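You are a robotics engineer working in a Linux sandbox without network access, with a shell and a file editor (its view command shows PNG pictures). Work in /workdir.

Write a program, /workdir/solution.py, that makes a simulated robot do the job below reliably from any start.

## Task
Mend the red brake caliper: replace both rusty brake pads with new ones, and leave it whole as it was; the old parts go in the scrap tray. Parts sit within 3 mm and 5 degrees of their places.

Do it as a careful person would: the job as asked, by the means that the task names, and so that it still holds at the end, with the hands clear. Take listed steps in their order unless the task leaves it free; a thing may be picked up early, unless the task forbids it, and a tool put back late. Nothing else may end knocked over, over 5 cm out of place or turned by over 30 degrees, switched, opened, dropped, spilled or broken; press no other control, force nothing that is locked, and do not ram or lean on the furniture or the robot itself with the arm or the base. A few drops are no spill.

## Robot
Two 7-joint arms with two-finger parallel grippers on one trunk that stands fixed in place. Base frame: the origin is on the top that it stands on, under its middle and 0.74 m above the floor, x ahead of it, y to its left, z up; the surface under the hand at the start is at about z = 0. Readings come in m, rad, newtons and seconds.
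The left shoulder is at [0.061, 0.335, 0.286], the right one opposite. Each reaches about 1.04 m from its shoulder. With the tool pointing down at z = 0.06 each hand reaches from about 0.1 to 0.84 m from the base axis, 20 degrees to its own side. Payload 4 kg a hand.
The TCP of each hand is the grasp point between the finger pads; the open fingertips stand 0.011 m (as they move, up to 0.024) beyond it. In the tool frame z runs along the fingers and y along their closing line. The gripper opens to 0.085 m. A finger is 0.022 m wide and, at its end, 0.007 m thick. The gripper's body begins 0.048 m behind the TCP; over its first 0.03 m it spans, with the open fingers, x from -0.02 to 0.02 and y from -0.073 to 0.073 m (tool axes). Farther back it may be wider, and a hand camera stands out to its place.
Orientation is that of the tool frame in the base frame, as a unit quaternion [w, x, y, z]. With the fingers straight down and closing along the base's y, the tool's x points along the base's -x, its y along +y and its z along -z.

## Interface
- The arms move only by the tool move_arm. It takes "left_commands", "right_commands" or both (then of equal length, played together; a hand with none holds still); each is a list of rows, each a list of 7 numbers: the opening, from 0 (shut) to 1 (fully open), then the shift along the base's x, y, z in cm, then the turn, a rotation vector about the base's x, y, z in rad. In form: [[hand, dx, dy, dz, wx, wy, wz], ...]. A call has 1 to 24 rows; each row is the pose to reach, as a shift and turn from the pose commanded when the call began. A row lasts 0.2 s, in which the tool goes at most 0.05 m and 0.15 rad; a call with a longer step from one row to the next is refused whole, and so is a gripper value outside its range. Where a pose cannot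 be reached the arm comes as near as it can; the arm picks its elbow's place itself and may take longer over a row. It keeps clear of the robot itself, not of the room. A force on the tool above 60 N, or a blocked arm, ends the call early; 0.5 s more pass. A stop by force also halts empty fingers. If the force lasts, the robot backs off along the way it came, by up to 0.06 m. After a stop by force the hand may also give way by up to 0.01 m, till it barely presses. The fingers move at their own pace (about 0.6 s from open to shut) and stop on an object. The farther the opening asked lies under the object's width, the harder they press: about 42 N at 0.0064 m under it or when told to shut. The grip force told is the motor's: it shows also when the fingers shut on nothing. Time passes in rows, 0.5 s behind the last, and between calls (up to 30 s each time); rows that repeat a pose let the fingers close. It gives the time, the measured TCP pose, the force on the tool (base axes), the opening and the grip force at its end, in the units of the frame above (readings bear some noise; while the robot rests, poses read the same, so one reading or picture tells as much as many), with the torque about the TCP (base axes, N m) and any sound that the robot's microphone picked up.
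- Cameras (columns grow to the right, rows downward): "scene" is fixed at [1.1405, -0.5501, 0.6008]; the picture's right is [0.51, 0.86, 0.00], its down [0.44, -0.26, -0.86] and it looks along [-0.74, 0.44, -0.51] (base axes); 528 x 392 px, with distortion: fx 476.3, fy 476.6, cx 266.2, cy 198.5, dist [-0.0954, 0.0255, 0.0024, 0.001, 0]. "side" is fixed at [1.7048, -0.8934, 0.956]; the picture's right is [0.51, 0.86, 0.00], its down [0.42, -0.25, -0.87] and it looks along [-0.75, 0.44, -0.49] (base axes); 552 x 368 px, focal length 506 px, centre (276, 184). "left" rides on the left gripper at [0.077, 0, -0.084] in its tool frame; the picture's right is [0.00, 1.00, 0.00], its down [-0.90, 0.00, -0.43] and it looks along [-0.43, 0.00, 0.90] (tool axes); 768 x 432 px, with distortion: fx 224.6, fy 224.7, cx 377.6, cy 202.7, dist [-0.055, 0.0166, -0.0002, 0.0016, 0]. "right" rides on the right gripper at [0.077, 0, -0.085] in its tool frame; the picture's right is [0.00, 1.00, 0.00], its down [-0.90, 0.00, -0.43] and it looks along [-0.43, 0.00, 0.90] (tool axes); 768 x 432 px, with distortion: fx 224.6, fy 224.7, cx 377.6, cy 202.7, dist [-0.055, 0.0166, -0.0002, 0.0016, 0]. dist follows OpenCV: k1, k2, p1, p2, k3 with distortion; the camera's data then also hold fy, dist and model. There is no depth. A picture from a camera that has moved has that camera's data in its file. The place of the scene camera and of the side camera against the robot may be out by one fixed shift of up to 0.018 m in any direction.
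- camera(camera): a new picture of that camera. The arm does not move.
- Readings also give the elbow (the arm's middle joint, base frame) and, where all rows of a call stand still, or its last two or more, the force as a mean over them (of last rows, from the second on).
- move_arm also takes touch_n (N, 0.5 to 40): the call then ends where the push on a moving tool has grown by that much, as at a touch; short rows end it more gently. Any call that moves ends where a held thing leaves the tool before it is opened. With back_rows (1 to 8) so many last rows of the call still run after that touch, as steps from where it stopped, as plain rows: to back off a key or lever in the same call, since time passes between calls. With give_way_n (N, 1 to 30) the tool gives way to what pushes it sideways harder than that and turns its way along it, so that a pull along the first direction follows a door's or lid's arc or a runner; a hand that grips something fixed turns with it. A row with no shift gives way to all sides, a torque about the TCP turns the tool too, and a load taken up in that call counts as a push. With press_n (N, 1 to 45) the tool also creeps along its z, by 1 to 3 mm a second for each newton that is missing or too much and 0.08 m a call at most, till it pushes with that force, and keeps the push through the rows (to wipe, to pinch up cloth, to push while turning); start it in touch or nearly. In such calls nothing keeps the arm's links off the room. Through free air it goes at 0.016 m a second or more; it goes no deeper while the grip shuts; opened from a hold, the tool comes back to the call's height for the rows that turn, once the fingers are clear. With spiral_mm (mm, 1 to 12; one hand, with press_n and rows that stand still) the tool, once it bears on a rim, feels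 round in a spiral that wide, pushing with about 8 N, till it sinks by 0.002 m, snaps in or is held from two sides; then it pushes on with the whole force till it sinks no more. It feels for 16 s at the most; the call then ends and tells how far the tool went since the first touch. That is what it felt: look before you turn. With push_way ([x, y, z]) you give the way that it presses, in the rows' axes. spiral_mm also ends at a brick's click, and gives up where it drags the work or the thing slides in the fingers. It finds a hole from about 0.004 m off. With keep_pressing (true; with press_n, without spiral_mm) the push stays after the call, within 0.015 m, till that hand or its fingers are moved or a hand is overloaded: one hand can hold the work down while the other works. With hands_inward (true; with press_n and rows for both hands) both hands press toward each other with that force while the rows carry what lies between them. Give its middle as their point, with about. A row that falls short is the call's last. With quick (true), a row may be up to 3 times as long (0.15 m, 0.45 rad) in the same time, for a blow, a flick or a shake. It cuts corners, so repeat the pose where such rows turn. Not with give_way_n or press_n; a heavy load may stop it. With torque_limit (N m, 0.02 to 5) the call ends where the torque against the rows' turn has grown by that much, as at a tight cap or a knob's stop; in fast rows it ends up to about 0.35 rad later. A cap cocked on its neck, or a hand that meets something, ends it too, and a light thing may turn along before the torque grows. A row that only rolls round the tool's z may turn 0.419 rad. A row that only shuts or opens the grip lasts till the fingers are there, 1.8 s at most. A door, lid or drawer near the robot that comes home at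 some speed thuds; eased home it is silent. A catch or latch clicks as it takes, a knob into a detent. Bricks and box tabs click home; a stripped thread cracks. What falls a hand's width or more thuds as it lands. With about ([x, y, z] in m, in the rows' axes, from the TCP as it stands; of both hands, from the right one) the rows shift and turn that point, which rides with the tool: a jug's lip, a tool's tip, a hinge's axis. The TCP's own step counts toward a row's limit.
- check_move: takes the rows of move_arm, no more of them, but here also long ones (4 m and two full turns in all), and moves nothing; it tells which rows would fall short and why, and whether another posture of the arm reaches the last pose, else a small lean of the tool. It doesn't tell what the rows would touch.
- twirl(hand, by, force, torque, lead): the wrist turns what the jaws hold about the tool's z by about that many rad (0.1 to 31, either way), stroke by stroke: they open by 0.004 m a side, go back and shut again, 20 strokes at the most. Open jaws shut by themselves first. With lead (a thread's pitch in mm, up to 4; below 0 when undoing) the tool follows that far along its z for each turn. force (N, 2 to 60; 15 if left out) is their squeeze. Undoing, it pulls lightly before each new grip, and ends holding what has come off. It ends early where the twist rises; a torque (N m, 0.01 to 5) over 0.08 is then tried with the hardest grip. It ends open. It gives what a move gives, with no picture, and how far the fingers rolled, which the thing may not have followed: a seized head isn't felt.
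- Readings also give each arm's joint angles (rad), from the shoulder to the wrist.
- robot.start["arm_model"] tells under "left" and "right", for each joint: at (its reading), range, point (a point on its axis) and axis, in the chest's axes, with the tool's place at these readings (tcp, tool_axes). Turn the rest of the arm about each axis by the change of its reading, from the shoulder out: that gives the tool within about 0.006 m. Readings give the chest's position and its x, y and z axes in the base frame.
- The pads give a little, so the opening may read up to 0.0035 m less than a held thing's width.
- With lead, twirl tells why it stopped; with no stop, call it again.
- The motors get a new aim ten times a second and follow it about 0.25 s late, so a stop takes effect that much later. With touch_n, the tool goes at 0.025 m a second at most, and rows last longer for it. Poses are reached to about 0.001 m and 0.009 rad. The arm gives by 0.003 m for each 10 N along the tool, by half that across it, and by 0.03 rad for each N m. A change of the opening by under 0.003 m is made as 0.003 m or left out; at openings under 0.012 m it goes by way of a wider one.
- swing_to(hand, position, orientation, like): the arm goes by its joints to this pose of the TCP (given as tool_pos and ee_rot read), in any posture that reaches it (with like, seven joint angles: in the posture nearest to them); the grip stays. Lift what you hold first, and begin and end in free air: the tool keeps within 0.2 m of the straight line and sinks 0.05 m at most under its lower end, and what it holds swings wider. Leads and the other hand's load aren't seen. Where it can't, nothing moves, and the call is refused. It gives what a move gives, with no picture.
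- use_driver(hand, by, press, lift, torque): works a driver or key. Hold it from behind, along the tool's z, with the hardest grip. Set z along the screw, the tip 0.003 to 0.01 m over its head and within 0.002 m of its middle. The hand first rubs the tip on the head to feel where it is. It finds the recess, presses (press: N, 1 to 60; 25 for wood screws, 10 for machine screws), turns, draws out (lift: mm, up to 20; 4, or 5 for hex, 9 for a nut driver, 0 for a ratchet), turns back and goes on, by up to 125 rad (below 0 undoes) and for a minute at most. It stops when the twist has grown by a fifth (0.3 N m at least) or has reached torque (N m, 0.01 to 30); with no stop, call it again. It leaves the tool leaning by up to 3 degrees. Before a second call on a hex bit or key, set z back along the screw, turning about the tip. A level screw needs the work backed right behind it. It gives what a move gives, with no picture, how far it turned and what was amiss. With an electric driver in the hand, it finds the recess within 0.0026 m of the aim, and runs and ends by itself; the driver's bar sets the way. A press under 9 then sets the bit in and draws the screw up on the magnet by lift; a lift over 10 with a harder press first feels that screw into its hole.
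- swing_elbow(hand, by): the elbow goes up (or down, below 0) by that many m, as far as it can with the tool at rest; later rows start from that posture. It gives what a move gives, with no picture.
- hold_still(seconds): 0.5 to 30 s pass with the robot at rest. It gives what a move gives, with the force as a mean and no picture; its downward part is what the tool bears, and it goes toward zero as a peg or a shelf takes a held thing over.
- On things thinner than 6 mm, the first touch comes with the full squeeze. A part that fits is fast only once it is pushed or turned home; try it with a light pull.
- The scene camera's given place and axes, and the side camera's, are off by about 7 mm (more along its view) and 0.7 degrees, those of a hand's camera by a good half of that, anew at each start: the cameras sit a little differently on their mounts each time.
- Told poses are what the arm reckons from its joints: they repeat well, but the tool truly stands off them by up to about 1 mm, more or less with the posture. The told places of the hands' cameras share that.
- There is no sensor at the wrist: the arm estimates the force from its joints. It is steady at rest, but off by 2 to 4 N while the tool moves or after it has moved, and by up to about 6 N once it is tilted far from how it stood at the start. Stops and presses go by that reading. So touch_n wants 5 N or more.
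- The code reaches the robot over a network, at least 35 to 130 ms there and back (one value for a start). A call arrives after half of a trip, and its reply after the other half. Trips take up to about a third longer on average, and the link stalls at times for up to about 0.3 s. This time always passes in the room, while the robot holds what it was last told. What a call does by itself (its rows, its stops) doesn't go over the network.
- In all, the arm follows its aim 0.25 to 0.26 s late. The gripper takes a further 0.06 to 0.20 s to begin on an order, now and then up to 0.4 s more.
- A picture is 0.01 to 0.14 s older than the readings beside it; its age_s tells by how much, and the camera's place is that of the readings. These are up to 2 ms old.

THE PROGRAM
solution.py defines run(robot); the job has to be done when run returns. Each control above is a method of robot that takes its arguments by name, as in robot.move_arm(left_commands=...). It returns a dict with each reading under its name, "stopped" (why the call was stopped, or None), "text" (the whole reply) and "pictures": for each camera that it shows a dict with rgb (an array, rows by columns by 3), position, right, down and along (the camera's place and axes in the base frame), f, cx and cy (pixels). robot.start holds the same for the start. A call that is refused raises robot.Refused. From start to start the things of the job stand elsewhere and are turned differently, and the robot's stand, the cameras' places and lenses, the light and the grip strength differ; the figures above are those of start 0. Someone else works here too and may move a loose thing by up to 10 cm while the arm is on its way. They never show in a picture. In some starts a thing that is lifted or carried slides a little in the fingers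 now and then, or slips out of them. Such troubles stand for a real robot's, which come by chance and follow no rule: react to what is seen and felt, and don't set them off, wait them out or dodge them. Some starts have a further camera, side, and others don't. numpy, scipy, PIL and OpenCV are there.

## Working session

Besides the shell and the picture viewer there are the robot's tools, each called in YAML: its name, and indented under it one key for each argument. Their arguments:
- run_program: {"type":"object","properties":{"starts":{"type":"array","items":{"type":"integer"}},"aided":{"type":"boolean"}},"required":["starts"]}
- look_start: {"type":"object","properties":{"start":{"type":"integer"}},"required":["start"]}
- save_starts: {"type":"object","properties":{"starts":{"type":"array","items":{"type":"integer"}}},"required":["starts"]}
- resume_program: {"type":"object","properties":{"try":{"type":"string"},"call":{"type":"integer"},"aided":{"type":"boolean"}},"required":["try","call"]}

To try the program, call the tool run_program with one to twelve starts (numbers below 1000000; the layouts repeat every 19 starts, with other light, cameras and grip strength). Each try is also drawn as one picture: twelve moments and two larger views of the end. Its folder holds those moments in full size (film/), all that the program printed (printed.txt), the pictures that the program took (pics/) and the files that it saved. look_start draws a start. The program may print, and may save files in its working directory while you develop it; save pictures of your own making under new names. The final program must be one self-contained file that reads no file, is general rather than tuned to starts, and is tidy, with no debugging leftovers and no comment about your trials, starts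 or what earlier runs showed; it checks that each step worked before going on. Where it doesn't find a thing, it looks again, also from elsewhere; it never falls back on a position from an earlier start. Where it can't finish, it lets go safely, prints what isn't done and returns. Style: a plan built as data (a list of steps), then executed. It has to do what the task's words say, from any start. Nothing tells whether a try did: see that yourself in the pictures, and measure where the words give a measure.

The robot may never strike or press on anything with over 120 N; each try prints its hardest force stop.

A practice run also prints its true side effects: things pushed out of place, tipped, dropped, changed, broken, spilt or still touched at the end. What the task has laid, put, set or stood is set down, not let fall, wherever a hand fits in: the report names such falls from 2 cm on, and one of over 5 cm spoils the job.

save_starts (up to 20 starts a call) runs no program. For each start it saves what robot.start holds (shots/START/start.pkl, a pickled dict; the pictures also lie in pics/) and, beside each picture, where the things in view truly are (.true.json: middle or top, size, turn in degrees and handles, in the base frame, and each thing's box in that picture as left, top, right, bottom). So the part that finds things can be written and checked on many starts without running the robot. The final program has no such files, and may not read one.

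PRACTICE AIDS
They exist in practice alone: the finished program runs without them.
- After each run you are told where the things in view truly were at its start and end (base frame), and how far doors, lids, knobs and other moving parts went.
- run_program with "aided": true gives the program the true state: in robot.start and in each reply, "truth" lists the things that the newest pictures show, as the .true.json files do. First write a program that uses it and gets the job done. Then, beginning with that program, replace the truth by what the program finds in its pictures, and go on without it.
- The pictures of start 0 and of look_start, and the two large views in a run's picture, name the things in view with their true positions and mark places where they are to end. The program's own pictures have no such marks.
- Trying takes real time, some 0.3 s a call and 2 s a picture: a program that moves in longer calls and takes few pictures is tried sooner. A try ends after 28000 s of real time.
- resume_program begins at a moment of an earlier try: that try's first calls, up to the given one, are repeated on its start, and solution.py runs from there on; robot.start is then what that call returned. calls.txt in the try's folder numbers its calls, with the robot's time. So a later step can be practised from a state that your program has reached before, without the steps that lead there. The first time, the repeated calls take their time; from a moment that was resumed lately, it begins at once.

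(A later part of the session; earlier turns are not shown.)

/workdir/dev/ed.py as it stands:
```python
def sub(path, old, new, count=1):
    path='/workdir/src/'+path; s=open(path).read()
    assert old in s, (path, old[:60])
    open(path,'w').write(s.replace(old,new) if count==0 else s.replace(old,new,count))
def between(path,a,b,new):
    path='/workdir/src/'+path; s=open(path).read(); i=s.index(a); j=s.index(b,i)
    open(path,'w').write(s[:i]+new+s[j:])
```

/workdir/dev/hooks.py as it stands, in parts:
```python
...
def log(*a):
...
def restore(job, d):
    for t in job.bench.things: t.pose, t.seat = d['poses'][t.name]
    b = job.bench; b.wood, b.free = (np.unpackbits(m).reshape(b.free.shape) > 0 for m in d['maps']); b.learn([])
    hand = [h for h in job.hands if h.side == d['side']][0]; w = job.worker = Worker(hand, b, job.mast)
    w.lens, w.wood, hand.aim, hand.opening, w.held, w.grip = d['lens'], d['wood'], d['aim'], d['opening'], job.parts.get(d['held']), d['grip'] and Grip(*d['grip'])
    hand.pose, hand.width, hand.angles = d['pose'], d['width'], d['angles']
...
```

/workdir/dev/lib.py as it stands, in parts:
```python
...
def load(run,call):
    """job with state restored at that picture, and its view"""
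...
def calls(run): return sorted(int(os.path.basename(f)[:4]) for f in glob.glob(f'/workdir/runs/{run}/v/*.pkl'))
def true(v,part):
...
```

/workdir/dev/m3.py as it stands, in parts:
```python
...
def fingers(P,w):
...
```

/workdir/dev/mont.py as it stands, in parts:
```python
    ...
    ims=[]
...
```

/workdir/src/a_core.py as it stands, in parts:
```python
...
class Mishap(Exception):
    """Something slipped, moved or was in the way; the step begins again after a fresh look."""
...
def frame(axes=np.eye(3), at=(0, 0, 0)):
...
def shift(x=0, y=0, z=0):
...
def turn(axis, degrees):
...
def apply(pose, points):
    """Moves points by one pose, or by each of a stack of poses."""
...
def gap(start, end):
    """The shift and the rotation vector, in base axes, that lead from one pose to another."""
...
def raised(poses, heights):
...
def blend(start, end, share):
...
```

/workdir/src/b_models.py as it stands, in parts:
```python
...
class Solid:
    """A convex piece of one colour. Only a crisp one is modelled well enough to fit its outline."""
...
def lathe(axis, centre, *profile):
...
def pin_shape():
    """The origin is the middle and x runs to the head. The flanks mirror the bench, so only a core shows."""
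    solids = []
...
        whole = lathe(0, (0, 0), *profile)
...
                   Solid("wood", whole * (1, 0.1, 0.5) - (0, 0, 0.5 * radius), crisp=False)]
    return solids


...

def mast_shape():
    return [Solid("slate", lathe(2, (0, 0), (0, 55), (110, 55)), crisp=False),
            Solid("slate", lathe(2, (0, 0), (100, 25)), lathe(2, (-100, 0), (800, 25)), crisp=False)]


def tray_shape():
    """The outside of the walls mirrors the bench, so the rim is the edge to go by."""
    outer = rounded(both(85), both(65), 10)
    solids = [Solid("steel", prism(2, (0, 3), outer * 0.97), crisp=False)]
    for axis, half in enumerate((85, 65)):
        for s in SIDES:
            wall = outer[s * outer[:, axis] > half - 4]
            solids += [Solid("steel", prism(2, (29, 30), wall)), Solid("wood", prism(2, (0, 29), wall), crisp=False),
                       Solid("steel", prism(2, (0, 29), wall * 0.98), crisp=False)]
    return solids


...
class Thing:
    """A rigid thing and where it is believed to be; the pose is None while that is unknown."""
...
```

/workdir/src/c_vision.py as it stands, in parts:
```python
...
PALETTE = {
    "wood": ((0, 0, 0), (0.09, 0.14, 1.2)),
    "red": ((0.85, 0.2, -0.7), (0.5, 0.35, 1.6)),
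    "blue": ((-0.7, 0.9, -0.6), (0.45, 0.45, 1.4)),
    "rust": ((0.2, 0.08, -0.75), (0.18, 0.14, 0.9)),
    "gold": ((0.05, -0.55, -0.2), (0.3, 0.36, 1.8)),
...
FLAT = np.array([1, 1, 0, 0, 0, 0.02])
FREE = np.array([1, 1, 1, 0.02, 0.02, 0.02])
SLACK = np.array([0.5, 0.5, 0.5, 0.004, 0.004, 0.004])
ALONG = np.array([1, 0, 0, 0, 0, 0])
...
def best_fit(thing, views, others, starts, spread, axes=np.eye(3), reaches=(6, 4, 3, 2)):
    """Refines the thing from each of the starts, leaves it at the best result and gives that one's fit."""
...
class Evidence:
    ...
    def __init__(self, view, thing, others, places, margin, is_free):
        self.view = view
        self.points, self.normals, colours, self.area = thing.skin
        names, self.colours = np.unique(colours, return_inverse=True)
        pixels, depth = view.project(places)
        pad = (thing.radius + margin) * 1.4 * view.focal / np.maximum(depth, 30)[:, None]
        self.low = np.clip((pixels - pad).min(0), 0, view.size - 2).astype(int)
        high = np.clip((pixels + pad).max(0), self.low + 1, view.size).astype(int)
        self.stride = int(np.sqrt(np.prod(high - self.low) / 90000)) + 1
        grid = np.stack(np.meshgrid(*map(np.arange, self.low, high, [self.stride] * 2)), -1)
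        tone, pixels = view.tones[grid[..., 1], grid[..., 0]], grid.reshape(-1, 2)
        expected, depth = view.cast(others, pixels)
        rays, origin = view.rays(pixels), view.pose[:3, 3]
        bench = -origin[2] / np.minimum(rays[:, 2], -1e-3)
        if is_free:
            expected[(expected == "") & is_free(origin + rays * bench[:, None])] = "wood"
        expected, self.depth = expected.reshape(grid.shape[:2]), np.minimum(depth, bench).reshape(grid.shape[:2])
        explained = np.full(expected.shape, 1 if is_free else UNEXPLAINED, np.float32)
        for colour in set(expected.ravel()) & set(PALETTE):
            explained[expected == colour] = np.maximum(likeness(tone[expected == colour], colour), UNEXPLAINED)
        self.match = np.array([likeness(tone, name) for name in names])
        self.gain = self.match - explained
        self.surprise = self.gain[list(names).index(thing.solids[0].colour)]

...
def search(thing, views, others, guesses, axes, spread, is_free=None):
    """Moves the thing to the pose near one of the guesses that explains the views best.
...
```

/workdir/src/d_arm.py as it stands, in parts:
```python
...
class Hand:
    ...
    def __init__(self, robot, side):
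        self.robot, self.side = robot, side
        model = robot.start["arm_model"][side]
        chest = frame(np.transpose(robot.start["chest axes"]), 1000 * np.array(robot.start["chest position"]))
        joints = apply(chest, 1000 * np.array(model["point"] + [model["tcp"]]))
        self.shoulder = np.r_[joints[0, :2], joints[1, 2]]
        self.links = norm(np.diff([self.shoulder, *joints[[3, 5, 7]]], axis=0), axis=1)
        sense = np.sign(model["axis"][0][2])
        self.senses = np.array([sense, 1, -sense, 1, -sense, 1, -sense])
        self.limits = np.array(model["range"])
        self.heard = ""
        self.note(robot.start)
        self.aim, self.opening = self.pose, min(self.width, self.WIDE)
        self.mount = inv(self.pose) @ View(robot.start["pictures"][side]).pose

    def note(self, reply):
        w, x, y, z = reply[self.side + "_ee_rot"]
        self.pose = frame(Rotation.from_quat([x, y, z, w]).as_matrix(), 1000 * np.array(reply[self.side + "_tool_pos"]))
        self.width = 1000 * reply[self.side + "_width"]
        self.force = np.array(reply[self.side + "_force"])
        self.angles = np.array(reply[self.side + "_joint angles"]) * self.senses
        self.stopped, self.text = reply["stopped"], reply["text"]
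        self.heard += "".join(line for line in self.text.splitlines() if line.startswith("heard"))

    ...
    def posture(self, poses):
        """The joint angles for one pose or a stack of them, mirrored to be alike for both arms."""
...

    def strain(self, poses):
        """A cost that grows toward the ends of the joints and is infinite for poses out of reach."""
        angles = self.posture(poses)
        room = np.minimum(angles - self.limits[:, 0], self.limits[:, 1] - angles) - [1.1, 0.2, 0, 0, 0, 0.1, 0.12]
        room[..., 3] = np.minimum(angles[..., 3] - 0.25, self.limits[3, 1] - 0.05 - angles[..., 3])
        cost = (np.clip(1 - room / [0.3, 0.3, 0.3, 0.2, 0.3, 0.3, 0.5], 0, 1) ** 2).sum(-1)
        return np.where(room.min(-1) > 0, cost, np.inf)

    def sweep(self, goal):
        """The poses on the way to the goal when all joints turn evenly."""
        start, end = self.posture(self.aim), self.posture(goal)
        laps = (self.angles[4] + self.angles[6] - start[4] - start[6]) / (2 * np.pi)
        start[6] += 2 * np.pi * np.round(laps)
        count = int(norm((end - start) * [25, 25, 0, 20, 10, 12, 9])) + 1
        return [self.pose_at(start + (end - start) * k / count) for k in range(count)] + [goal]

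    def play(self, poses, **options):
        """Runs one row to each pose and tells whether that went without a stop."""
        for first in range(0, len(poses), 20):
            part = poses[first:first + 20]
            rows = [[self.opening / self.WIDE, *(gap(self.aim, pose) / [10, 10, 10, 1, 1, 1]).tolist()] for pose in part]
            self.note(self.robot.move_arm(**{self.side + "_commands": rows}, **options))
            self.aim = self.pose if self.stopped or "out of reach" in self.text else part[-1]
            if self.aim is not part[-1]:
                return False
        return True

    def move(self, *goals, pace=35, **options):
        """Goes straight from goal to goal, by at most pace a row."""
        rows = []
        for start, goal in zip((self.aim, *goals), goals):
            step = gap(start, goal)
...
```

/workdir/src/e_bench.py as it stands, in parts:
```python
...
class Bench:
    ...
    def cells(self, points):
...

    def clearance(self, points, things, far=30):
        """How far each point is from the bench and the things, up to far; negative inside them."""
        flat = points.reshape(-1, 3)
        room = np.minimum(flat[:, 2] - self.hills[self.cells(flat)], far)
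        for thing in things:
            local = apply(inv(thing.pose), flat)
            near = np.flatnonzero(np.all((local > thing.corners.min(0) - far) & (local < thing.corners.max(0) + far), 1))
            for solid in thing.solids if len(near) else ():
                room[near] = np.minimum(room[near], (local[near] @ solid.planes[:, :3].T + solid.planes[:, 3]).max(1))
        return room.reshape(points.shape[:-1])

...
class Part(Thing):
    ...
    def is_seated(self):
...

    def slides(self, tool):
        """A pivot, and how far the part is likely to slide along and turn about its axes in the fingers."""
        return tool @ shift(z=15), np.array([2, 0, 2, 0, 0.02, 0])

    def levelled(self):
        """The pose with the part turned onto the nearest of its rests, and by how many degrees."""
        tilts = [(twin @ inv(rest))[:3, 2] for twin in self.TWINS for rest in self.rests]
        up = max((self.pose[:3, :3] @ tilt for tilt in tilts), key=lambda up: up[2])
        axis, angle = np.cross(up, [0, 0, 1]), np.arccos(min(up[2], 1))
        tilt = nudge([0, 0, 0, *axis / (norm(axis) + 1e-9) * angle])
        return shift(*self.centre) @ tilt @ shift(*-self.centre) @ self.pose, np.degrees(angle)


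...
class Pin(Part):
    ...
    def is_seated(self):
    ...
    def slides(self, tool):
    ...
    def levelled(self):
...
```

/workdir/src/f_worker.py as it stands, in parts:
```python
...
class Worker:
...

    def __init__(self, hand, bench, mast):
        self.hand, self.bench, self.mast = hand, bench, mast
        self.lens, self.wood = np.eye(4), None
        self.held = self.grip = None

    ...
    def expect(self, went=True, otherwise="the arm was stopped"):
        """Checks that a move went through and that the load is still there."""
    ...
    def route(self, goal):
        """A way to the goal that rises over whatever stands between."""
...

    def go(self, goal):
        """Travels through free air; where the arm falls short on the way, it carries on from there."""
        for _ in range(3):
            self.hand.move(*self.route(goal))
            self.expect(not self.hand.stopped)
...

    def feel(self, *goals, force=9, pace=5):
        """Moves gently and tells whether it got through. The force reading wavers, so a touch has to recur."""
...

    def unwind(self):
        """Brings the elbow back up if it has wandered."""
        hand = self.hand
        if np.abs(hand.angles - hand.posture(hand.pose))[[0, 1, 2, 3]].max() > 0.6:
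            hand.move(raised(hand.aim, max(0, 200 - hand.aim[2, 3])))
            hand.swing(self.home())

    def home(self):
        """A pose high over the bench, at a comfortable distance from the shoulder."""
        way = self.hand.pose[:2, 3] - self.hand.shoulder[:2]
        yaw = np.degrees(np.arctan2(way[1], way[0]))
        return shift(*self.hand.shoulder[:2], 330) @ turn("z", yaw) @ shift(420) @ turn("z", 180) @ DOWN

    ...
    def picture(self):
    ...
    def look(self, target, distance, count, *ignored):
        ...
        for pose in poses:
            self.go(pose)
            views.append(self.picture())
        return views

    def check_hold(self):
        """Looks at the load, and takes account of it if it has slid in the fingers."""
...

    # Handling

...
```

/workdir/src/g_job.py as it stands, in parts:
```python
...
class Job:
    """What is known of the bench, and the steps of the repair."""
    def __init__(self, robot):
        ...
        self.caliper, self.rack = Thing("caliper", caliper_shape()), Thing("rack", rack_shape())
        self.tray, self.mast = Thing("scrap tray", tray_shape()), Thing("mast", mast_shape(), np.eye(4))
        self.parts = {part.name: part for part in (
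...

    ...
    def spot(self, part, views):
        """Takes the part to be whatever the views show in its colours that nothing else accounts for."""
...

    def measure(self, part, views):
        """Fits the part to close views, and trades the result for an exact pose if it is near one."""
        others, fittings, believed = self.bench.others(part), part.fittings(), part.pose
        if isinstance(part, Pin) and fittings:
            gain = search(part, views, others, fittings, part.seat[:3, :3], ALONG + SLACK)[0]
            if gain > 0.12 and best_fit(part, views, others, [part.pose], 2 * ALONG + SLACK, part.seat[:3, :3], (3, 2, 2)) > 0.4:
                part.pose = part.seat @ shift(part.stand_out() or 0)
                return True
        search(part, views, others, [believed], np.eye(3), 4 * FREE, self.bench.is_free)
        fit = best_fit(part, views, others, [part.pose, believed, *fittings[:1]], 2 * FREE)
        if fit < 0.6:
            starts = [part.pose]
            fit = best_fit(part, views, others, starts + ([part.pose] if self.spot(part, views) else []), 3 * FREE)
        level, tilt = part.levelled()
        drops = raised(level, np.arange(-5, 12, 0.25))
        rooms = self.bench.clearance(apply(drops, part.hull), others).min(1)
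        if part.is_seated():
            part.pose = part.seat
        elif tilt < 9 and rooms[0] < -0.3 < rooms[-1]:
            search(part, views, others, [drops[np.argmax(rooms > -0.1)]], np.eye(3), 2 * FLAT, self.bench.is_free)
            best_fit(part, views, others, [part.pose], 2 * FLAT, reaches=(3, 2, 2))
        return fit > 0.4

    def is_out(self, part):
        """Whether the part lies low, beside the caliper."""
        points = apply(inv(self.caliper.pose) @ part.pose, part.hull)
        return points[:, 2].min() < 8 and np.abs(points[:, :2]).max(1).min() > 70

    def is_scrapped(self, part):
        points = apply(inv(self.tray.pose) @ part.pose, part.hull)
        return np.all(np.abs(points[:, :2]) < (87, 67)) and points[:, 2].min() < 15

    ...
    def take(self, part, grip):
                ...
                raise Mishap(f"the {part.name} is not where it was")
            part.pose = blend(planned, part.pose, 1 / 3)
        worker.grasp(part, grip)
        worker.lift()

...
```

View /workdir/pics/a.png

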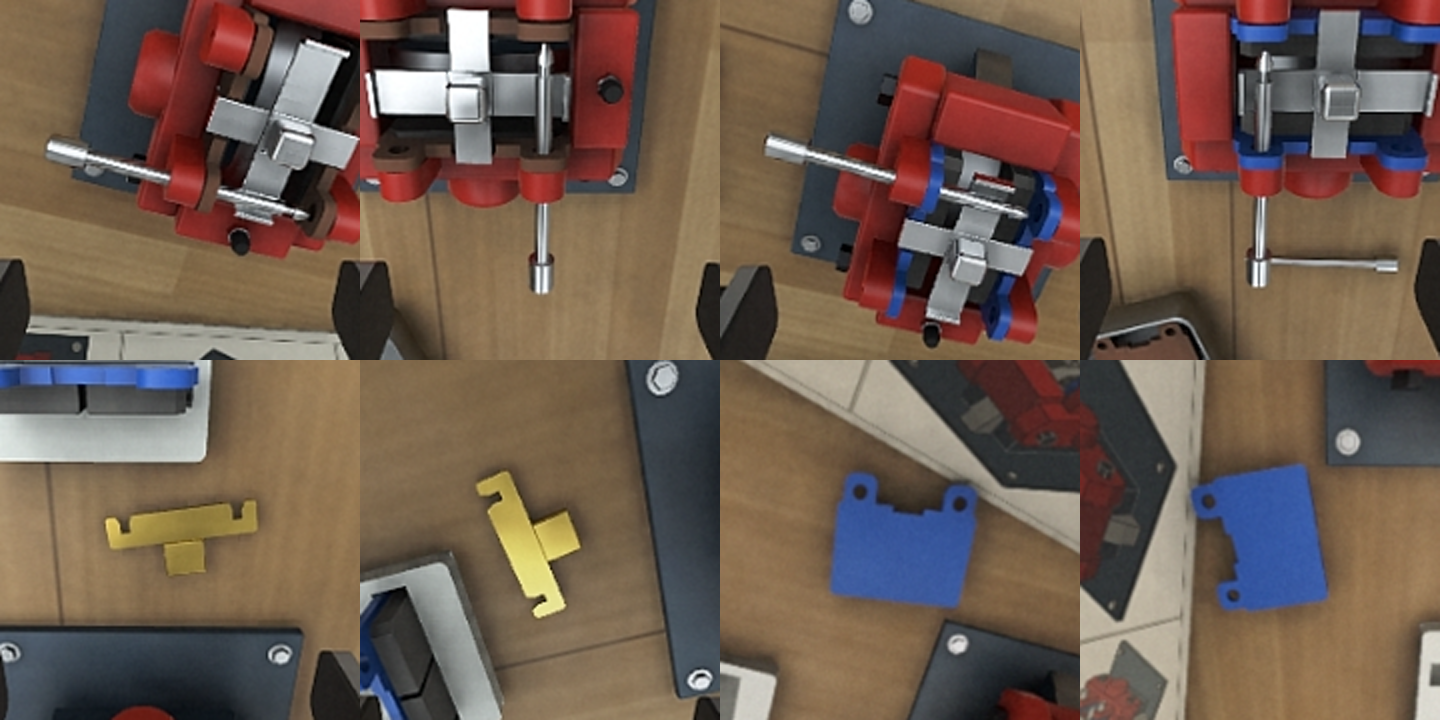

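```bash
cd /workdir && python3 - <<'EOF'
exec(open('/workdir/dev/lib.py').read())
np.set_printoptions(precision=1)
for run,a,b in (('024_start11',314,335),('024_start3',322,347),('024_start1',0,180)):
    for c in calls(run):
        if a<=c<=b:
            d=pickle.load(open(f'runs/{run}/v/{c:04d}.pkl','rb'))['state']; job,v=load(run,c); h=job.worker.hand
            print(c,h.pose[:3,3].round(),h.angles,h.posture(h.pose))
EOF
sed -n '319,323p' runs/024_start11/calls.txt | cut -c1-200
```

```text
316 [ 680. -133.  115.] [ 0.7  0.8 -0.3  1.8  1.3 -0.3  0.8] [ 0.5  0.7  0.   1.8  1.3 -0.4  0.7]
330 [ 717. -140.  115.] [ 0.2  1.1  0.3  0.6 -0.3  1.4 -1.7] [ 0.3  1.1  0.   0.6  0.   1.4 -1.8]
332 [ 711. -138.  114.] [ 0.3  1.1  0.   0.7 -0.   1.4  0. ] [0.3 1.1 0.  0.7 0.  1.4 0. ]
324 [ 618. -124.  112.] [ 0.8  0.8 -0.2  1.8 -1.2  0.6  0.5] [ 0.7  0.8  0.   1.8 -1.3  0.7  0.6]
331 [ 653. -142.  110.] [ 0.5  0.9 -0.5  1.1 -2.7 -1.2  1.1] [ 0.3  0.9  0.   1.1  0.   1.2 -1.8]
333 [ 647. -140.  110.] [ 0.7  1.  -0.9  1.1 -2.4 -1.3  2.8] [0.3 0.9 0.  1.1 0.  1.1 0. ]
335 [ 700. -127.  185.] [ 0.5  1.1 -0.9  0.6 -2.4 -1.6  2.9] [0.3 1.  0.  0.6 0.  1.5 0. ]
344 [ 651. -149.   83.] [ 0.1  1.   0.3  1.1 -0.3  1.1 -1.6] [ 0.3  0.9  0.   1.1  0.   1.1 -1.8]
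346 [ 646. -147.   84.] [ 0.3  0.9 -0.1  1.2  0.1  1.1 -0. ] [ 0.3  0.9  0.   1.2 -0.   1.1  0. ]
9 [ 63. -75. 344.] [ 0.7 -0.2  0.7  1.8  0.1  1.4 -1.8] [ 1.5 -0.1 -0.   1.9  0.   1.4 -1.6]
12 [224.  18. 344.] [ 0.7  0.2  0.5  1.5 -0.1  1.4  0.2] [ 1.1  0.2  0.   1.6 -0.   1.4  0.1]
14 [ 245. -150.  344.] [ 0.4 -0.1  0.3  1.8  0.   1.4  1.5] [ 0.8 -0.1 -0.   1.9 -0.   1.4  1.6]
17 [171. -72. 134.] [ 0.6  0.3  0.7  2.3 -0.3  0.7 -1.4] [ 1.2  0.2  0.   2.3  0.   0.6 -1.7]
19 [165. -75. 134.] [ 0.9  0.2  0.3  2.3 -0.1  0.6 -0. ] [ 1.2  0.2  0.   2.3  0.   0.6 -0.1]
21 [160. -68. 134.] [ 1.2  0.2 -0.   2.3 -0.   0.6  1.5] [ 1.2  0.2  0.   2.3 -0.   0.6  1.5]
23 [166. -64. 134.] [ 1.4  0.2 -0.3  2.3  0.1  0.7  2.7] [ 1.2  0.2  0.   2.3 -0.   0.7  2.8]
26 [163. -31. 175.] [ 1.1  0.2  0.1  2.1 -0.   0.8  0.5] [ 1.2  0.2  0.   2.1 -0.   0.8  0.5]
28 [164. -26. 174.] [ 1.4  0.2 -0.1  2.1  0.   0.8  2.3] [ 1.2  0.2  0.   2.1 -0.   0.8  2.3]
42 [261. 254.  69.] [ 0.9  0.9  0.1  2.1 -0.6 -0.9 -0. ] [ 1.   0.9  0.   2.1 -0.6 -1.   0.1]
52 [263. 299.  80.] [ 1.   1.2  0.8  0.8 -0.8  1.4 -1.3] [ 1.3  1.1  0.   0.9  0.   1.2 -1.6]
54 [259. 297.  80.] [ 1.1  1.1  0.5  0.9 -0.5  1.3  0.5] [ 1.3  1.   0.   0.9 -0.   1.2  0.2]
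58 [141. -73. 164.] [ 0.2  0.5  1.4  2.2 -0.6  0.9 -0.9] [ 1.3  0.1  0.   2.3  0.   0.8 -1.6]
60 [136. -75. 164.] [ 0.5  0.2  0.8  2.3 -0.2  0.8  0.5] [ 1.3  0.1  0.   2.3 -0.   0.7  0.3]
87 [ 136. -108.  164.] [ 1.1  0.1  0.1  2.4 -0.   0.7 -0.1] [ 1.2  0.   0.   2.4 -0.   0.7 -0.1]
89 [ 133. -103.  164.] [ 1.2  0.1  0.1  2.3 -0.   0.7  1.8] [ 1.3  0.1  0.   2.3 -0.   0.7  1.8]
110 [233.  60.  91.] [ 1.1  0.6  0.3  2.  -0.8  0.7 -1.1] [ 1.4  0.5  0.   2.  -0.5  0.6 -1.4]
118 [224.  62.  78.] [ 0.7  0.7  0.7  1.9 -0.6  0.8 -1.9] [ 1.2  0.6  0.   1.9 -0.   0.7 -2.5]
120 [221.  57.  78.] [ 1.   0.6  0.3  1.9 -0.2  0.7 -0.7] [ 1.2  0.6  0.   1.9  0.   0.7 -0.9]
122 [195. -75. 165.] [ 0.7  0.2  0.4  2.2 -0.1  0.8 -0.9] [ 1.1  0.2  0.   2.2  0.   0.8 -1. ]
124 [190. -73. 164.] [ 1.   0.2  0.1  2.2 -0.   0.8  0.9] [ 1.1  0.2  0.   2.2 -0.   0.8  0.8]
150 [ 197. -105.  165.] [ 0.7  0.1  0.4  2.3 -0.1  0.8 -2.1] [ 1.   0.1  0.   2.3  0.   0.8 -2.1]
152 [ 193. -108.  165.] [ 0.8  0.1  0.2  2.3 -0.   0.7 -0.2] [ 1.   0.1  0.   2.3  0.   0.7 -0.3]
175 [ 46. 182.  93.] [ 1.4  0.7  0.3  1.6 -0.3  0.8  0.3] [1.6 0.7 0.  1.6 0.  0.8 0.1]
319 612.4 s move_arm
320 614.5 s move_arm
321 619.3 s move_arm
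322 624.4 s move_arm
323 625.2 s move_arm
```

```bash
cd /workdir && python3 - <<'EOF'
exec(open('/workdir/dev/ed.py').read())
# --- shapes
sub('b_models.py','Solid("wood", whole * (1, 0.1, 0.5)','Solid("mirror", whole * (1, 0.1, 0.5)')
between('b_models.py','def mast_shape','def tray_shape','''def body_shape(shoulders):
    """The robot's mast and the columns of its arms."""
    return [Solid("slate", lathe(2, (0, 0), (0, 55), (110, 55)), crisp=False),
            Solid("slate", lathe(2, (0, 0), (100, 25)), lathe(2, (-100, 0), (800, 25)), crisp=False),
            *(Solid("body", lathe(2, (x, y), (0, 95), (z + 60, 95)), crisp=False) for x, y, z in shoulders)]


''')
sub('c_vision.py','''        self.points, self.normals, colours, self.area = thing.skin
        names, self.colours = np.unique(colours, return_inverse=True)
''','''        points, normals, colours, self.area = thing.skin
        coloured = np.isin(colours, list(PALETTE))
        self.points, self.normals = points[coloured], normals[coloured]
        names, self.colours = np.unique(colours[coloured], return_inverse=True)
''')
sub('g_job.py','''self.tray, self.mast = Thing("scrap tray", tray_shape()), Thing("mast", mast_shape(), np.eye(4))''','''self.tray = Thing("scrap tray", tray_shape())
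        self.body = Thing("robot", body_shape([hand.shoulder for hand in self.hands]), np.eye(4))''')
for f in ('g_job.py','f_worker.py'): sub(f,'self.mast','self.body',0)
sub('f_worker.py','bench, mast','bench, body',0)
# --- arm
sub('d_arm.py','''        self.heard = ""
''','''        self.heard, self.troubles = "", []
''')
sub('d_arm.py','''        self.force = np.array(reply[self.side + "_force"])
''','''        self.force, self.elbow = np.array(reply[self.side + "_force"]), 1000 * np.array(reply[self.side + "_elbow"])
''')
between('d_arm.py','    def strain(self','    def play(self','''    def strain(self, poses):
        """A cost that grows toward the joints' ends and where things went wrong; infinite out of reach."""
        angles = self.posture(poses)
        room = np.minimum(angles - self.limits[:, 0], self.limits[:, 1] - angles) - [0, 0.2, 0, 0, 0, 0.1, 0.12]
        room[..., 0] = 1.7 - np.abs(angles[..., 0] - 0.22 * np.sign(self.shoulder[1]))
        room[..., 3] = np.minimum(angles[..., 3] - 0.25, self.limits[3, 1] - 0.05 - angles[..., 3])
        cost = (np.clip(1 - room / [0.2, 0.3, 0.3, 0.2, 0.3, 0.3, 0.5], 0, 1) ** 2).sum(-1)
        for trouble in self.troubles:
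            cost = cost + np.maximum(1.5 - norm((poses - trouble) * [2, 2, 2, 0.015], axis=(-2, -1)), 0)
        return np.where(room.min(-1) > 0, cost, np.inf)

    def is_wound(self):
        """Whether the wrist has turned over or the elbow has sunk to the side."""
        swing, lean = np.degrees(self.posture(self.pose)[:2])
        elbow = self.shoulder + apply(turn("z", swing) @ turn("y", lean), (0, 0, self.links[0]))
        return abs(self.angles[4]) > 2.1 or norm(elbow - self.elbow) > 220

    def sweep(self, goal):
        """The poses on the way to the goal as the joints turn evenly. The wrist passes straight only unrolled."""
        start, end = self.posture(self.aim), self.posture(goal)
        if abs(start[5]) > 0.3 and abs(self.angles[4] - start[4]) > np.pi / 2:
            start[4:] = start[4] - np.pi * np.sign(start[4]), -start[5], start[6] + np.pi
        start[6] += 2 * np.pi * np.round((self.angles[4] + self.angles[6] - start[4] - start[6]) / (2 * np.pi))
        stations = np.linspace(start, end, 4)
        if start[5] * end[5] < 0:
            stations[1:3, 4:6] = (0, start[5]), (0, end[5])
        legs = [np.linspace(a, b, int(norm((b - a) * [25, 25, 0, 20, 10, 12, 9])) + 1, endpoint=False)
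                for a, b in zip(stations, stations[1:])]
        return [*map(self.pose_at, np.vstack(legs)), goal]

''')
# --- worker
between('f_worker.py','    def go(self, goal):','    def feel(self','''    def travel(self, goal):
        """Goes through free air and tells whether it got there; where the arm falls short, it tries on from there."""
        for _ in range(3):
            self.unwind()
            self.hand.move(*self.route(goal))
            self.expect(not self.hand.stopped)
            there = norm(gap(self.hand.pose, goal) * [1, 1, 1, 100, 100, 100]) < 8
            if there and not self.hand.is_wound():
                break
        return there

    def go(self, goal):
        if not self.travel(goal):
            self.hand.troubles.append(goal)
            raise Mishap("the arm cannot get there")

''')
between('f_worker.py','    def unwind(self):','    def home(self','''    def unwind(self):
        """High over the bench, brings an arm that has wound itself up back to its usual posture."""
        hand = self.hand
        if hand.is_wound():
            hand.move(raised(hand.aim, max(0, 330 - hand.aim[2, 3])))
            hand.swing(self.home())
            self.expect()

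''')
sub('f_worker.py','shift(*self.hand.shoulder[:2], 330)','shift(*self.hand.shoulder[:2], 350)')
sub('f_worker.py','''            self.go(pose)
            views.append''','''            self.travel(pose)
            views.append''')
between('f_worker.py','    def check_hold(self):','    # Handling','''    def check_pin(self):
        """Looks at the held pin, and takes account of it if it has slid lengthwise in the fingers."""
        pin, expected = self.held, self.held.pose
        guesses = [expected @ shift(slide) for slide in range(-40, 41, 2)]
        search(pin, [self.picture()], self.bench.others(pin), guesses, expected[:3, :3], (1, 0.5, 0, 0, 0, 0.005))
        slide = (inv(expected) @ pin.pose)[0, 3]
        if abs(slide) > 2:
            self.grip = self.grip._replace(pose=shift(-slide) @ self.grip.pose)
        self.expect()

''')
between('e_bench.py','    def slides(self, tool):\n        """A pivot','    def levelled(self):\n        """The pose','')
sub('e_bench.py','''    def slides(self, tool):
        return self.pose, 5 * ALONG

''','')
sub('e_bench.py','''    def clearance(self, points, things, far=30):
        """How far each point is from the bench and the things, up to far; negative inside them."""
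        flat = points.reshape(-1, 3)
        room = np.minimum(flat[:, 2] - self.hills[self.cells(flat)], far)''','''    def clearance(self, points, things, hilly=True, far=30):
        """How far each point is from the bench and the things, up to far; negative inside them."""
        flat = points.reshape(-1, 3)
        room = np.minimum(flat[:, 2] - hilly * self.hills[self.cells(flat)], far)''')
between('g_job.py','    def measure(self, part, views):','    def is_out(self','''    def measure(self, part, views):
        """Fits the part to close views, and tells whether they bear that out."""
        others, fittings, believed, is_free = self.bench.others(part), part.fittings(), part.pose, self.bench.is_free
        if isinstance(part, Pin) and fittings:
            gain = search(part, views, others, fittings, part.seat[:3, :3], ALONG + SLACK, is_free)[0]
            if best_fit(part, views, others, [part.pose], ALONG + SLACK, part.seat[:3, :3], (3, 2, 2)) + 2 * gain > 0.85:
                part.pose = part.seat @ shift((inv(part.seat) @ part.pose)[0, 3])
                return True
        search(part, views, others, [believed], np.eye(3), 4 * FREE, is_free)
        merit, pose = self.judge(part, views, [part.pose, believed, *fittings[:1]])
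        if merit < 1.3 and not part.is_seated() and self.spot(part, views):
            merit, pose = max((merit, pose), self.judge(part, views, [part.pose]), key=lambda result: result[0])
        part.pose = pose if merit > 0.75 else believed
        return merit > 0.75

    def judge(self, part, views, starts):
        """Fits the part freely, then to its seat or onto what it lies on if it is near; gives a merit and the pose."""
        others, is_free = self.bench.others(part), self.bench.is_free
        fit = best_fit(part, views, others, starts, 2 * FREE)
        free, (level, tilt) = part.pose, part.levelled()
        drops = raised(level, np.arange(-6, 12, 0.25))
        rooms = self.bench.clearance(apply(drops, part.hull), others, hilly=False).min(1)
        if part.is_seated():
            part.pose = part.seat
        elif tilt < 9 and rooms[0] < -0.3 < rooms[-1]:
            search(part, views, others, [drops[np.argmax(rooms > -0.1)]], np.eye(3), 2 * FLAT, is_free)
            resting = best_fit(part, views, others, [part.pose], 2 * FLAT, reaches=(3, 2, 2)) + 0.15
            fit, part.pose = (resting, part.pose) if resting > fit else (fit, free)
        return fit + 2 * search(part, views, others, [part.pose], np.eye(3), 0 * FREE, is_free)[0], part.pose

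''')
sub('g_job.py','''            part.pose = blend(planned, part.pose, 1 / 3)
''','''            part.pose = planned
''')
EOF
sed -i 's/job\.mast/job.body/g' dev/lib.py dev/hooks.py dev/mock.py
cat > dev/e22.py <<'EOF'
# replays every measure of the given runs; arg 1: prior noise in mm (0 = as it was)
exec(open('/workdir/dev/lib.py').read())
import re
np.set_printoptions(precision=1)
noise=float(sys.argv[1]); rng=np.random.default_rng(0); M=[]
_j=Job.judge
def judge(s,*a): r=_j(s,*a); M.append(round(float(r[0]),2)); return r
Job.judge=judge
for run in sys.argv[2:]:
    C=calls(run); out={}; seen={}
    for l in open(f'/workdir/runs/{run}/log.txt'):
        m=re.match(r'\s*(\d+)\s+\S+\s+measure (.*?) (True|False)',l)
        if not m or int(m.group(1)) not in C: continue
        c,name=int(m.group(1)),m.group(2); k=C.index(c)
        vs=[load(run,x)[1] for x in C[k-1:k+1]]; job=load(run,c)[0]; p=job.parts[name]; t=true(vs[1],p)
        if not t: continue
        key=(name,tuple(np.round(np.array(t['centre'])*100))); seen[key]=seen.get(key,0)+1
        if seen[key]>2: continue
        T=1e3*np.array(t['centre']); e0=norm(p.centre-T)
        if noise:
            if T[2]>30: continue
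            p.pose=shift(*p.centre+rng.normal(size=3)*noise)@frame(Rotation.random(random_state=rng.integers(1e6)).as_matrix())@shift(*-p.middle)
        M.clear(); t0=time.time(); ok=job.measure(p,vs); e=p.centre-T
        out.setdefault(name.split(' ',1)[-1],[]).append(max(M) if M else 9)
        if not ok or norm(e)>2.2: print(run,c,name,ok,M,'prior',round(e0,1),'err',e,'true',T,t['tilt'],f'{time.time()-t0:.1f}s')
    print(run,{k:sorted(x for x in v if x<9)[:3] for k,v in out.items()})
EOF
(python3 dev/e22.py 0 023_start0 024_start1 024_start3 > /tmp/a.txt 2>&1 &  python3 dev/e22.py 0 024_start6 024_start11 > /tmp/b.txt 2>&1; wait); cat /tmp/a.txt /tmp/b.txt
```

```text
Traceback (most recent call last):
  File "/workdir/dev/e22.py", line 15, in <module>
    vs=[load(run,x)[1] for x in C[k-1:k+1]]; job=load(run,c)[0]; p=job.parts[name]; t=true(vs[1],p)
        ~~~~^^^^^^^
  File "<string>", line 41, in load
KeyError: 'robot'
Traceback (most recent call last):
  File "/workdir/dev/e22.py", line 15, in <module>
    vs=[load(run,x)[1] for x in C[k-1:k+1]]; job=load(run,c)[0]; p=job.parts[name]; t=true(vs[1],p)
        ~~~~^^^^^^^
  File "<string>", line 41, in load
KeyError: 'robot'
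```

```bash
cd /workdir && wc -l src/*.py dev/*.py dev/*.sh && cat src/a_core.py src/b_models.py
```

```text
    72 src/a_core.py
   181 src/b_models.py
   260 src/c_vision.py
   132 src/d_arm.py
   237 src/e_bench.py
   253 src/f_worker.py
   435 src/g_job.py
    66 dev/base.py
    17 dev/e1.py
    85 dev/e10.py
    69 dev/e11.py
   103 dev/e12.py
    26 dev/e13.py
   111 dev/e14.py
    73 dev/e15.py
    47 dev/e16.py
    85 dev/e17.py
    29 dev/e18.py
    21 dev/e2.py
    19 dev/e20.py
    16 dev/e21.py
    26 dev/e22.py
    28 dev/e3.py
    27 dev/e4.py
    60 dev/e5.py
    83 dev/e6.py
    94 dev/e7.py
    63 dev/e8.py
    46 dev/e9.py
     7 dev/ed.py
   123 dev/geo.py
    45 dev/hand0.py
   108 dev/hooks.py
    25 dev/kin.py
    53 dev/lib.py
    36 dev/m1.py
    14 dev/m2.py
    36 dev/m3.py
    61 dev/mock.py
    19 dev/mont.py
    16 dev/rect.py
    15 dev/sum.py
     6 dev/build.sh
     3 dev/lg.sh
  3331 total
"""Replaces both pads of a brake caliper with one arm and its hand camera.

Lengths are millimetres and poses are 4 x 4 matrices in the robot's base frame. The caliper's own
frame stands on the bench under its middle, with x from the clip toward the heads of the pins.
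"""
import itertools
from collections import namedtuple
from copy import copy
from functools import cache, cached_property

import cv2
import numpy as np
from numpy.linalg import inv, norm
from scipy.ndimage import maximum_filter1d
from scipy.spatial import ConvexHull
from scipy.spatial.transform import Rotation


class GiveUp(Exception):
    """The job cannot be carried on."""


class Mishap(Exception):
    """Something slipped, moved or was in the way; the step begins again after a fresh look."""


# ---------------------------------------------------------------------------------------- poses

def frame(axes=np.eye(3), at=(0, 0, 0)):
    pose = np.eye(4)
    pose[:3, :3], pose[:3, 3] = axes, at
    return pose


def shift(x=0, y=0, z=0):
    return frame(at=(x, y, z))


def nudge(step):
    """The pose of a shift (three numbers) and a rotation vector (three more)."""
    return frame(cv2.Rodrigues(np.array(step[3:], float))[0], step[:3])


def turn(axis, degrees):
    return nudge(np.radians(degrees) * np.eye(6)[3 + "xyz".index(axis)])


def apply(pose, points):
    """Moves points by one pose, or by each of a stack of poses."""
    return np.asarray(points) @ np.swapaxes(pose[..., :3, :3], -1, -2) + (
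        pose[..., None, :3, 3] if pose.ndim > 2 else pose[:3, 3])


def gap(start, end):
    """The shift and the rotation vector, in base axes, that lead from one pose to another."""
    return np.r_[end[:3, 3] - start[:3, 3], Rotation.from_matrix(end[:3, :3] @ start[:3, :3].T).as_rotvec()]


def raised(poses, heights):
    return poses + np.multiply.outer(heights, shift(z=1) - np.eye(4))


def blend(start, end, share):
    step = gap(start, end) * share
    return frame(nudge(step)[:3, :3] @ start[:3, :3], start[:3, 3] + step[:3])


def wrap(angle):
    return (angle + np.pi) % (2 * np.pi) - np.pi


DOWN = turn("y", 180)


# --------------------------------------------------------------------------------------- shapes

class Solid:
    """A convex piece of one colour. Only a crisp one is modelled well enough to fit its outline."""

    def __init__(self, colour, *points, crisp=True):
        hull = ConvexHull(np.vstack(points))
        self.colour, self.crisp, self.area = colour, crisp, hull.area
        self.points = hull.points[hull.vertices]
        self.planes = np.unique(hull.equations.round(4), axis=0)
        self.facets, self.normals = hull.points[hull.simplices], hull.equations[:, :3]

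    def moved(self, pose):
        return Solid(self.colour, apply(pose, self.points), crisp=self.crisp)


def box(x, y, z):
    return np.array(list(itertools.product(x, y, z)), float)


def prism(axis, ends, outline):
    return np.vstack([np.insert(np.array(outline, float), axis, end, 1) for end in ends])


def ring(centre, radius, count=16):
    angles = np.arange(count) * 2 * np.pi / count
    return np.c_[np.cos(angles), np.sin(angles)] * radius + centre


def lathe(axis, centre, *profile):
    return np.vstack([prism(axis, [height], ring(centre, radius)) for height, radius in profile])


def rounded(first, second, radius):
    """The outline of a rectangle with round corners."""
    inner = [(min(side) + radius, max(side) - radius) for side in (first, second)]
    return np.vstack([ring(corner, radius) for corner in itertools.product(*inner)])


def both(half):
    return -half, half


SIDES = (-1, 1)
PIN_Y, PIN_Z = 27.5, 96
PIN_SLOPE = 1.73


def caliper_shape():
    arc = np.linspace(0.25, np.pi - 0.25, 16)
    flank = [(s * y, z) for s in SIDES for y, z in ((59, 69.6), (63.5, 64), (63.5, 41), (59, 34.6))]
    solids = [Solid("slate", box(both(85.9), both(85.9), (0, 6))),
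              Solid("dark", box(both(26), both(45), (6, 40)), crisp=False),
              Solid("steel", prism(0, both(10), np.c_[82 * np.cos(arc), 82 * np.sin(arc) - 13]), crisp=False),
              Solid("dark", lathe(2, (0, 49), (78, 5), (97, 4)), crisp=False)]
    for s in SIDES:
        solids += [Solid("red", prism(0, both(26.3), rounded((s * 38.9, s * 62.7), (45, 78.2), 1.5))),
                   Solid("red", prism(0, (s * 26.7, s * 46.3), flank)),
                   Solid("red", lathe(0, (0, 50.6), (s * 40, 19.4), (s * 58.6, 19.4), (s * 61.6, 16.4)))]
        for t in SIDES:
            solids += [Solid("red", prism(0, (s * 26.4, s * 38.9), [*ring((t * PIN_Y, PIN_Z), 8.2), (t * 16, 69), (t * 38, 69)])),
                       Solid("steel", lathe(2, (s * 73, t * 73), (6, 6), (10, 4)), crisp=False),
                       Solid("dark", lathe(0, (t * 49, 55), (s * 44, 6), (s * 51, 6)), crisp=False)]
    return solids


def pad_shape(colour, thickness):
    """The origin is the middle of the back's lower edge; x runs to the lining and z to the ears."""
    solids = [Solid(colour, prism(0, (0, 5), rounded(both(38), (0, 48), 3))),
              Solid("dark", box((5, thickness), both(35.5), (1, 43)))]
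    for s in SIDES:
        solids += [Solid(colour, box((0, 5), (s * 8.2, s * 35.5), (45, 51))),
                   Solid(colour, prism(0, (0, 5), rounded((s * 19, s * 35.5), (45, 65), 3)))]
    return solids


def pin_shape():
    """The origin is the middle and x runs to the head. The flanks mirror the bench, so only a core shows."""
    solids = []
    for radius, profile in (3, ((-52, 1.5), (-47.5, 3), (38, 3))), (5.5, ((37.5, 5.5), (51.5, 5.5))):
        whole = lathe(0, (0, 0), *profile)
        solids += [Solid("steel", whole * (1, 0.7, 0.45) + (0, 0, 0.5 * radius)),
                   Solid("mirror", whole * (1, 0.1, 0.5) - (0, 0, 0.5 * radius), crisp=False)]
    return solids


def clip_shape():
    """The origin is the middle; the bar runs along y, with its slots downward and the tab on top."""
    solids = [Solid("gold", box(both(3), both(10), (-1, 17))),
              Solid("gold", box(both(1.15), both(36), (-8.5, -1))),
              Solid("gold", box(both(1.15), both(24.6), (-17, -8)))]
    return solids + [Solid("gold", box(both(1.15), (s * 30.4, s * 36), (-17, -8))) for s in SIDES]


def spring_shape():
    """The origin lies under the knob, level with the feet; the short arm runs along x."""
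    solids = [Solid("steel", box(both(28.5), both(7), (4.5, 6.5))),
              Solid("steel", box(both(8), both(34), (6.5, 8.5))),
              Solid("steel", box(both(7), both(7), (6, 22.5)))]
    for s in SIDES:
        solids += [Solid("steel", box(both(8), (s * 33.5, s * 35.5), (7, 14))),
                   Solid("steel", box(both(8), (s * 33.5, s * 35.5), (0, 7)), crisp=False)]
    return solids


def rack_shape():
    return [Solid("pale", prism(2, (0, 17.5), rounded(both(62.5), both(46.5), 3)))]


RACK_SLOTS = shift(-39.5, 0, 4), shift(24.5, 0, 4)


def body_shape(shoulders):
    """The robot's mast and the columns of its arms."""
    return [Solid("slate", lathe(2, (0, 0), (0, 55), (110, 55)), crisp=False),
            Solid("slate", lathe(2, (0, 0), (100, 25)), lathe(2, (-100, 0), (800, 25)), crisp=False),
            *(Solid("body", lathe(2, (x, y), (0, 95), (z + 60, 95)), crisp=False) for x, y, z in shoulders)]


def tray_shape():
    """The outside of the walls mirrors the bench, so the rim is the edge to go by."""
    outer = rounded(both(85), both(65), 10)
    solids = [Solid("steel", prism(2, (0, 3), outer * 0.97), crisp=False)]
    for axis, half in enumerate((85, 65)):
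        for s in SIDES:
            wall = outer[s * outer[:, axis] > half - 4]
            solids += [Solid("steel", prism(2, (29, 30), wall)), Solid("wood", prism(2, (0, 29), wall), crisp=False),
                       Solid("steel", prism(2, (0, 29), wall * 0.98), crisp=False)]
    return solids


def fingertip(opening):
    """How far the fingertips stand beyond the tool's centre point."""
    return np.interp(opening, [20, 40, 60, 71, 85], [24.3, 22.6, 19.3, 16.5, 11])


def hand_shape(opening):
    tip, solids = fingertip(opening), [Solid("hand", box(both(38), both(40), (-80, -55)), crisp=False)]
    for s in SIDES:
        y = s * opening / 2
        solids += [Solid("hand", box(both(11), (y, y + s * 7), (tip - 38, tip)), crisp=False),
                   Solid("hand", box(both(12), (y + s * 5, y + s * 12), [tip - 8]),
                         box(both(20), (y + s * 2, y + s * 32), [tip - 40]),
                         box(both(20), (s * 10, s * 73), (-60, -48)), crisp=False)]
    return solids


def surface(solids, spacing):
    """Points spread over the outside of the solids, their normals and colours, and the area of each."""
    random, points, normals, colours = np.random.default_rng(0), [], [], []
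    for solid in solids:
        a, b, c = np.moveaxis(solid.facets, 1, 0)
        areas = np.cumsum(norm(np.cross(b - a, c - a), axis=1) / 2)
        facet = np.searchsorted(areas, np.arange(spacing ** 2 / 2, areas[-1], spacing ** 2))
        spots = np.einsum("ij,ijk->ik", random.dirichlet([1, 1, 1], len(facet)), solid.facets[facet])
        above = spots + 0.3 * solid.normals[facet]
        bare = np.all([(above @ other.planes[:, :3].T + other.planes[:, 3]).max(1) > 0 for other in solids], 0)
        points.append(spots[bare])
        normals.append(solid.normals[facet][bare])
        colours += [solid.colour] * bare.sum()
    return np.float32(np.vstack(points)), np.float32(np.vstack(normals)), np.array(colours), spacing ** 2


class Thing:
    """A rigid thing and where it is believed to be; the pose is None while that is unknown."""

    def __init__(self, name, solids, pose=None):
        self.name, self.solids, self.pose = name, solids, pose
        self.corners = np.vstack([solid.points for solid in solids])
        self.middle = (self.corners.min(0) + self.corners.max(0)) / 2
        self.radius = norm(self.corners - self.middle, axis=1).max()

    @cached_property
    def skin(self):
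        return surface(self.solids, np.sqrt(sum(solid.area for solid in self.solids) / 700))

    @property
    def centre(self):
        return apply(self.pose, self.middle)
```

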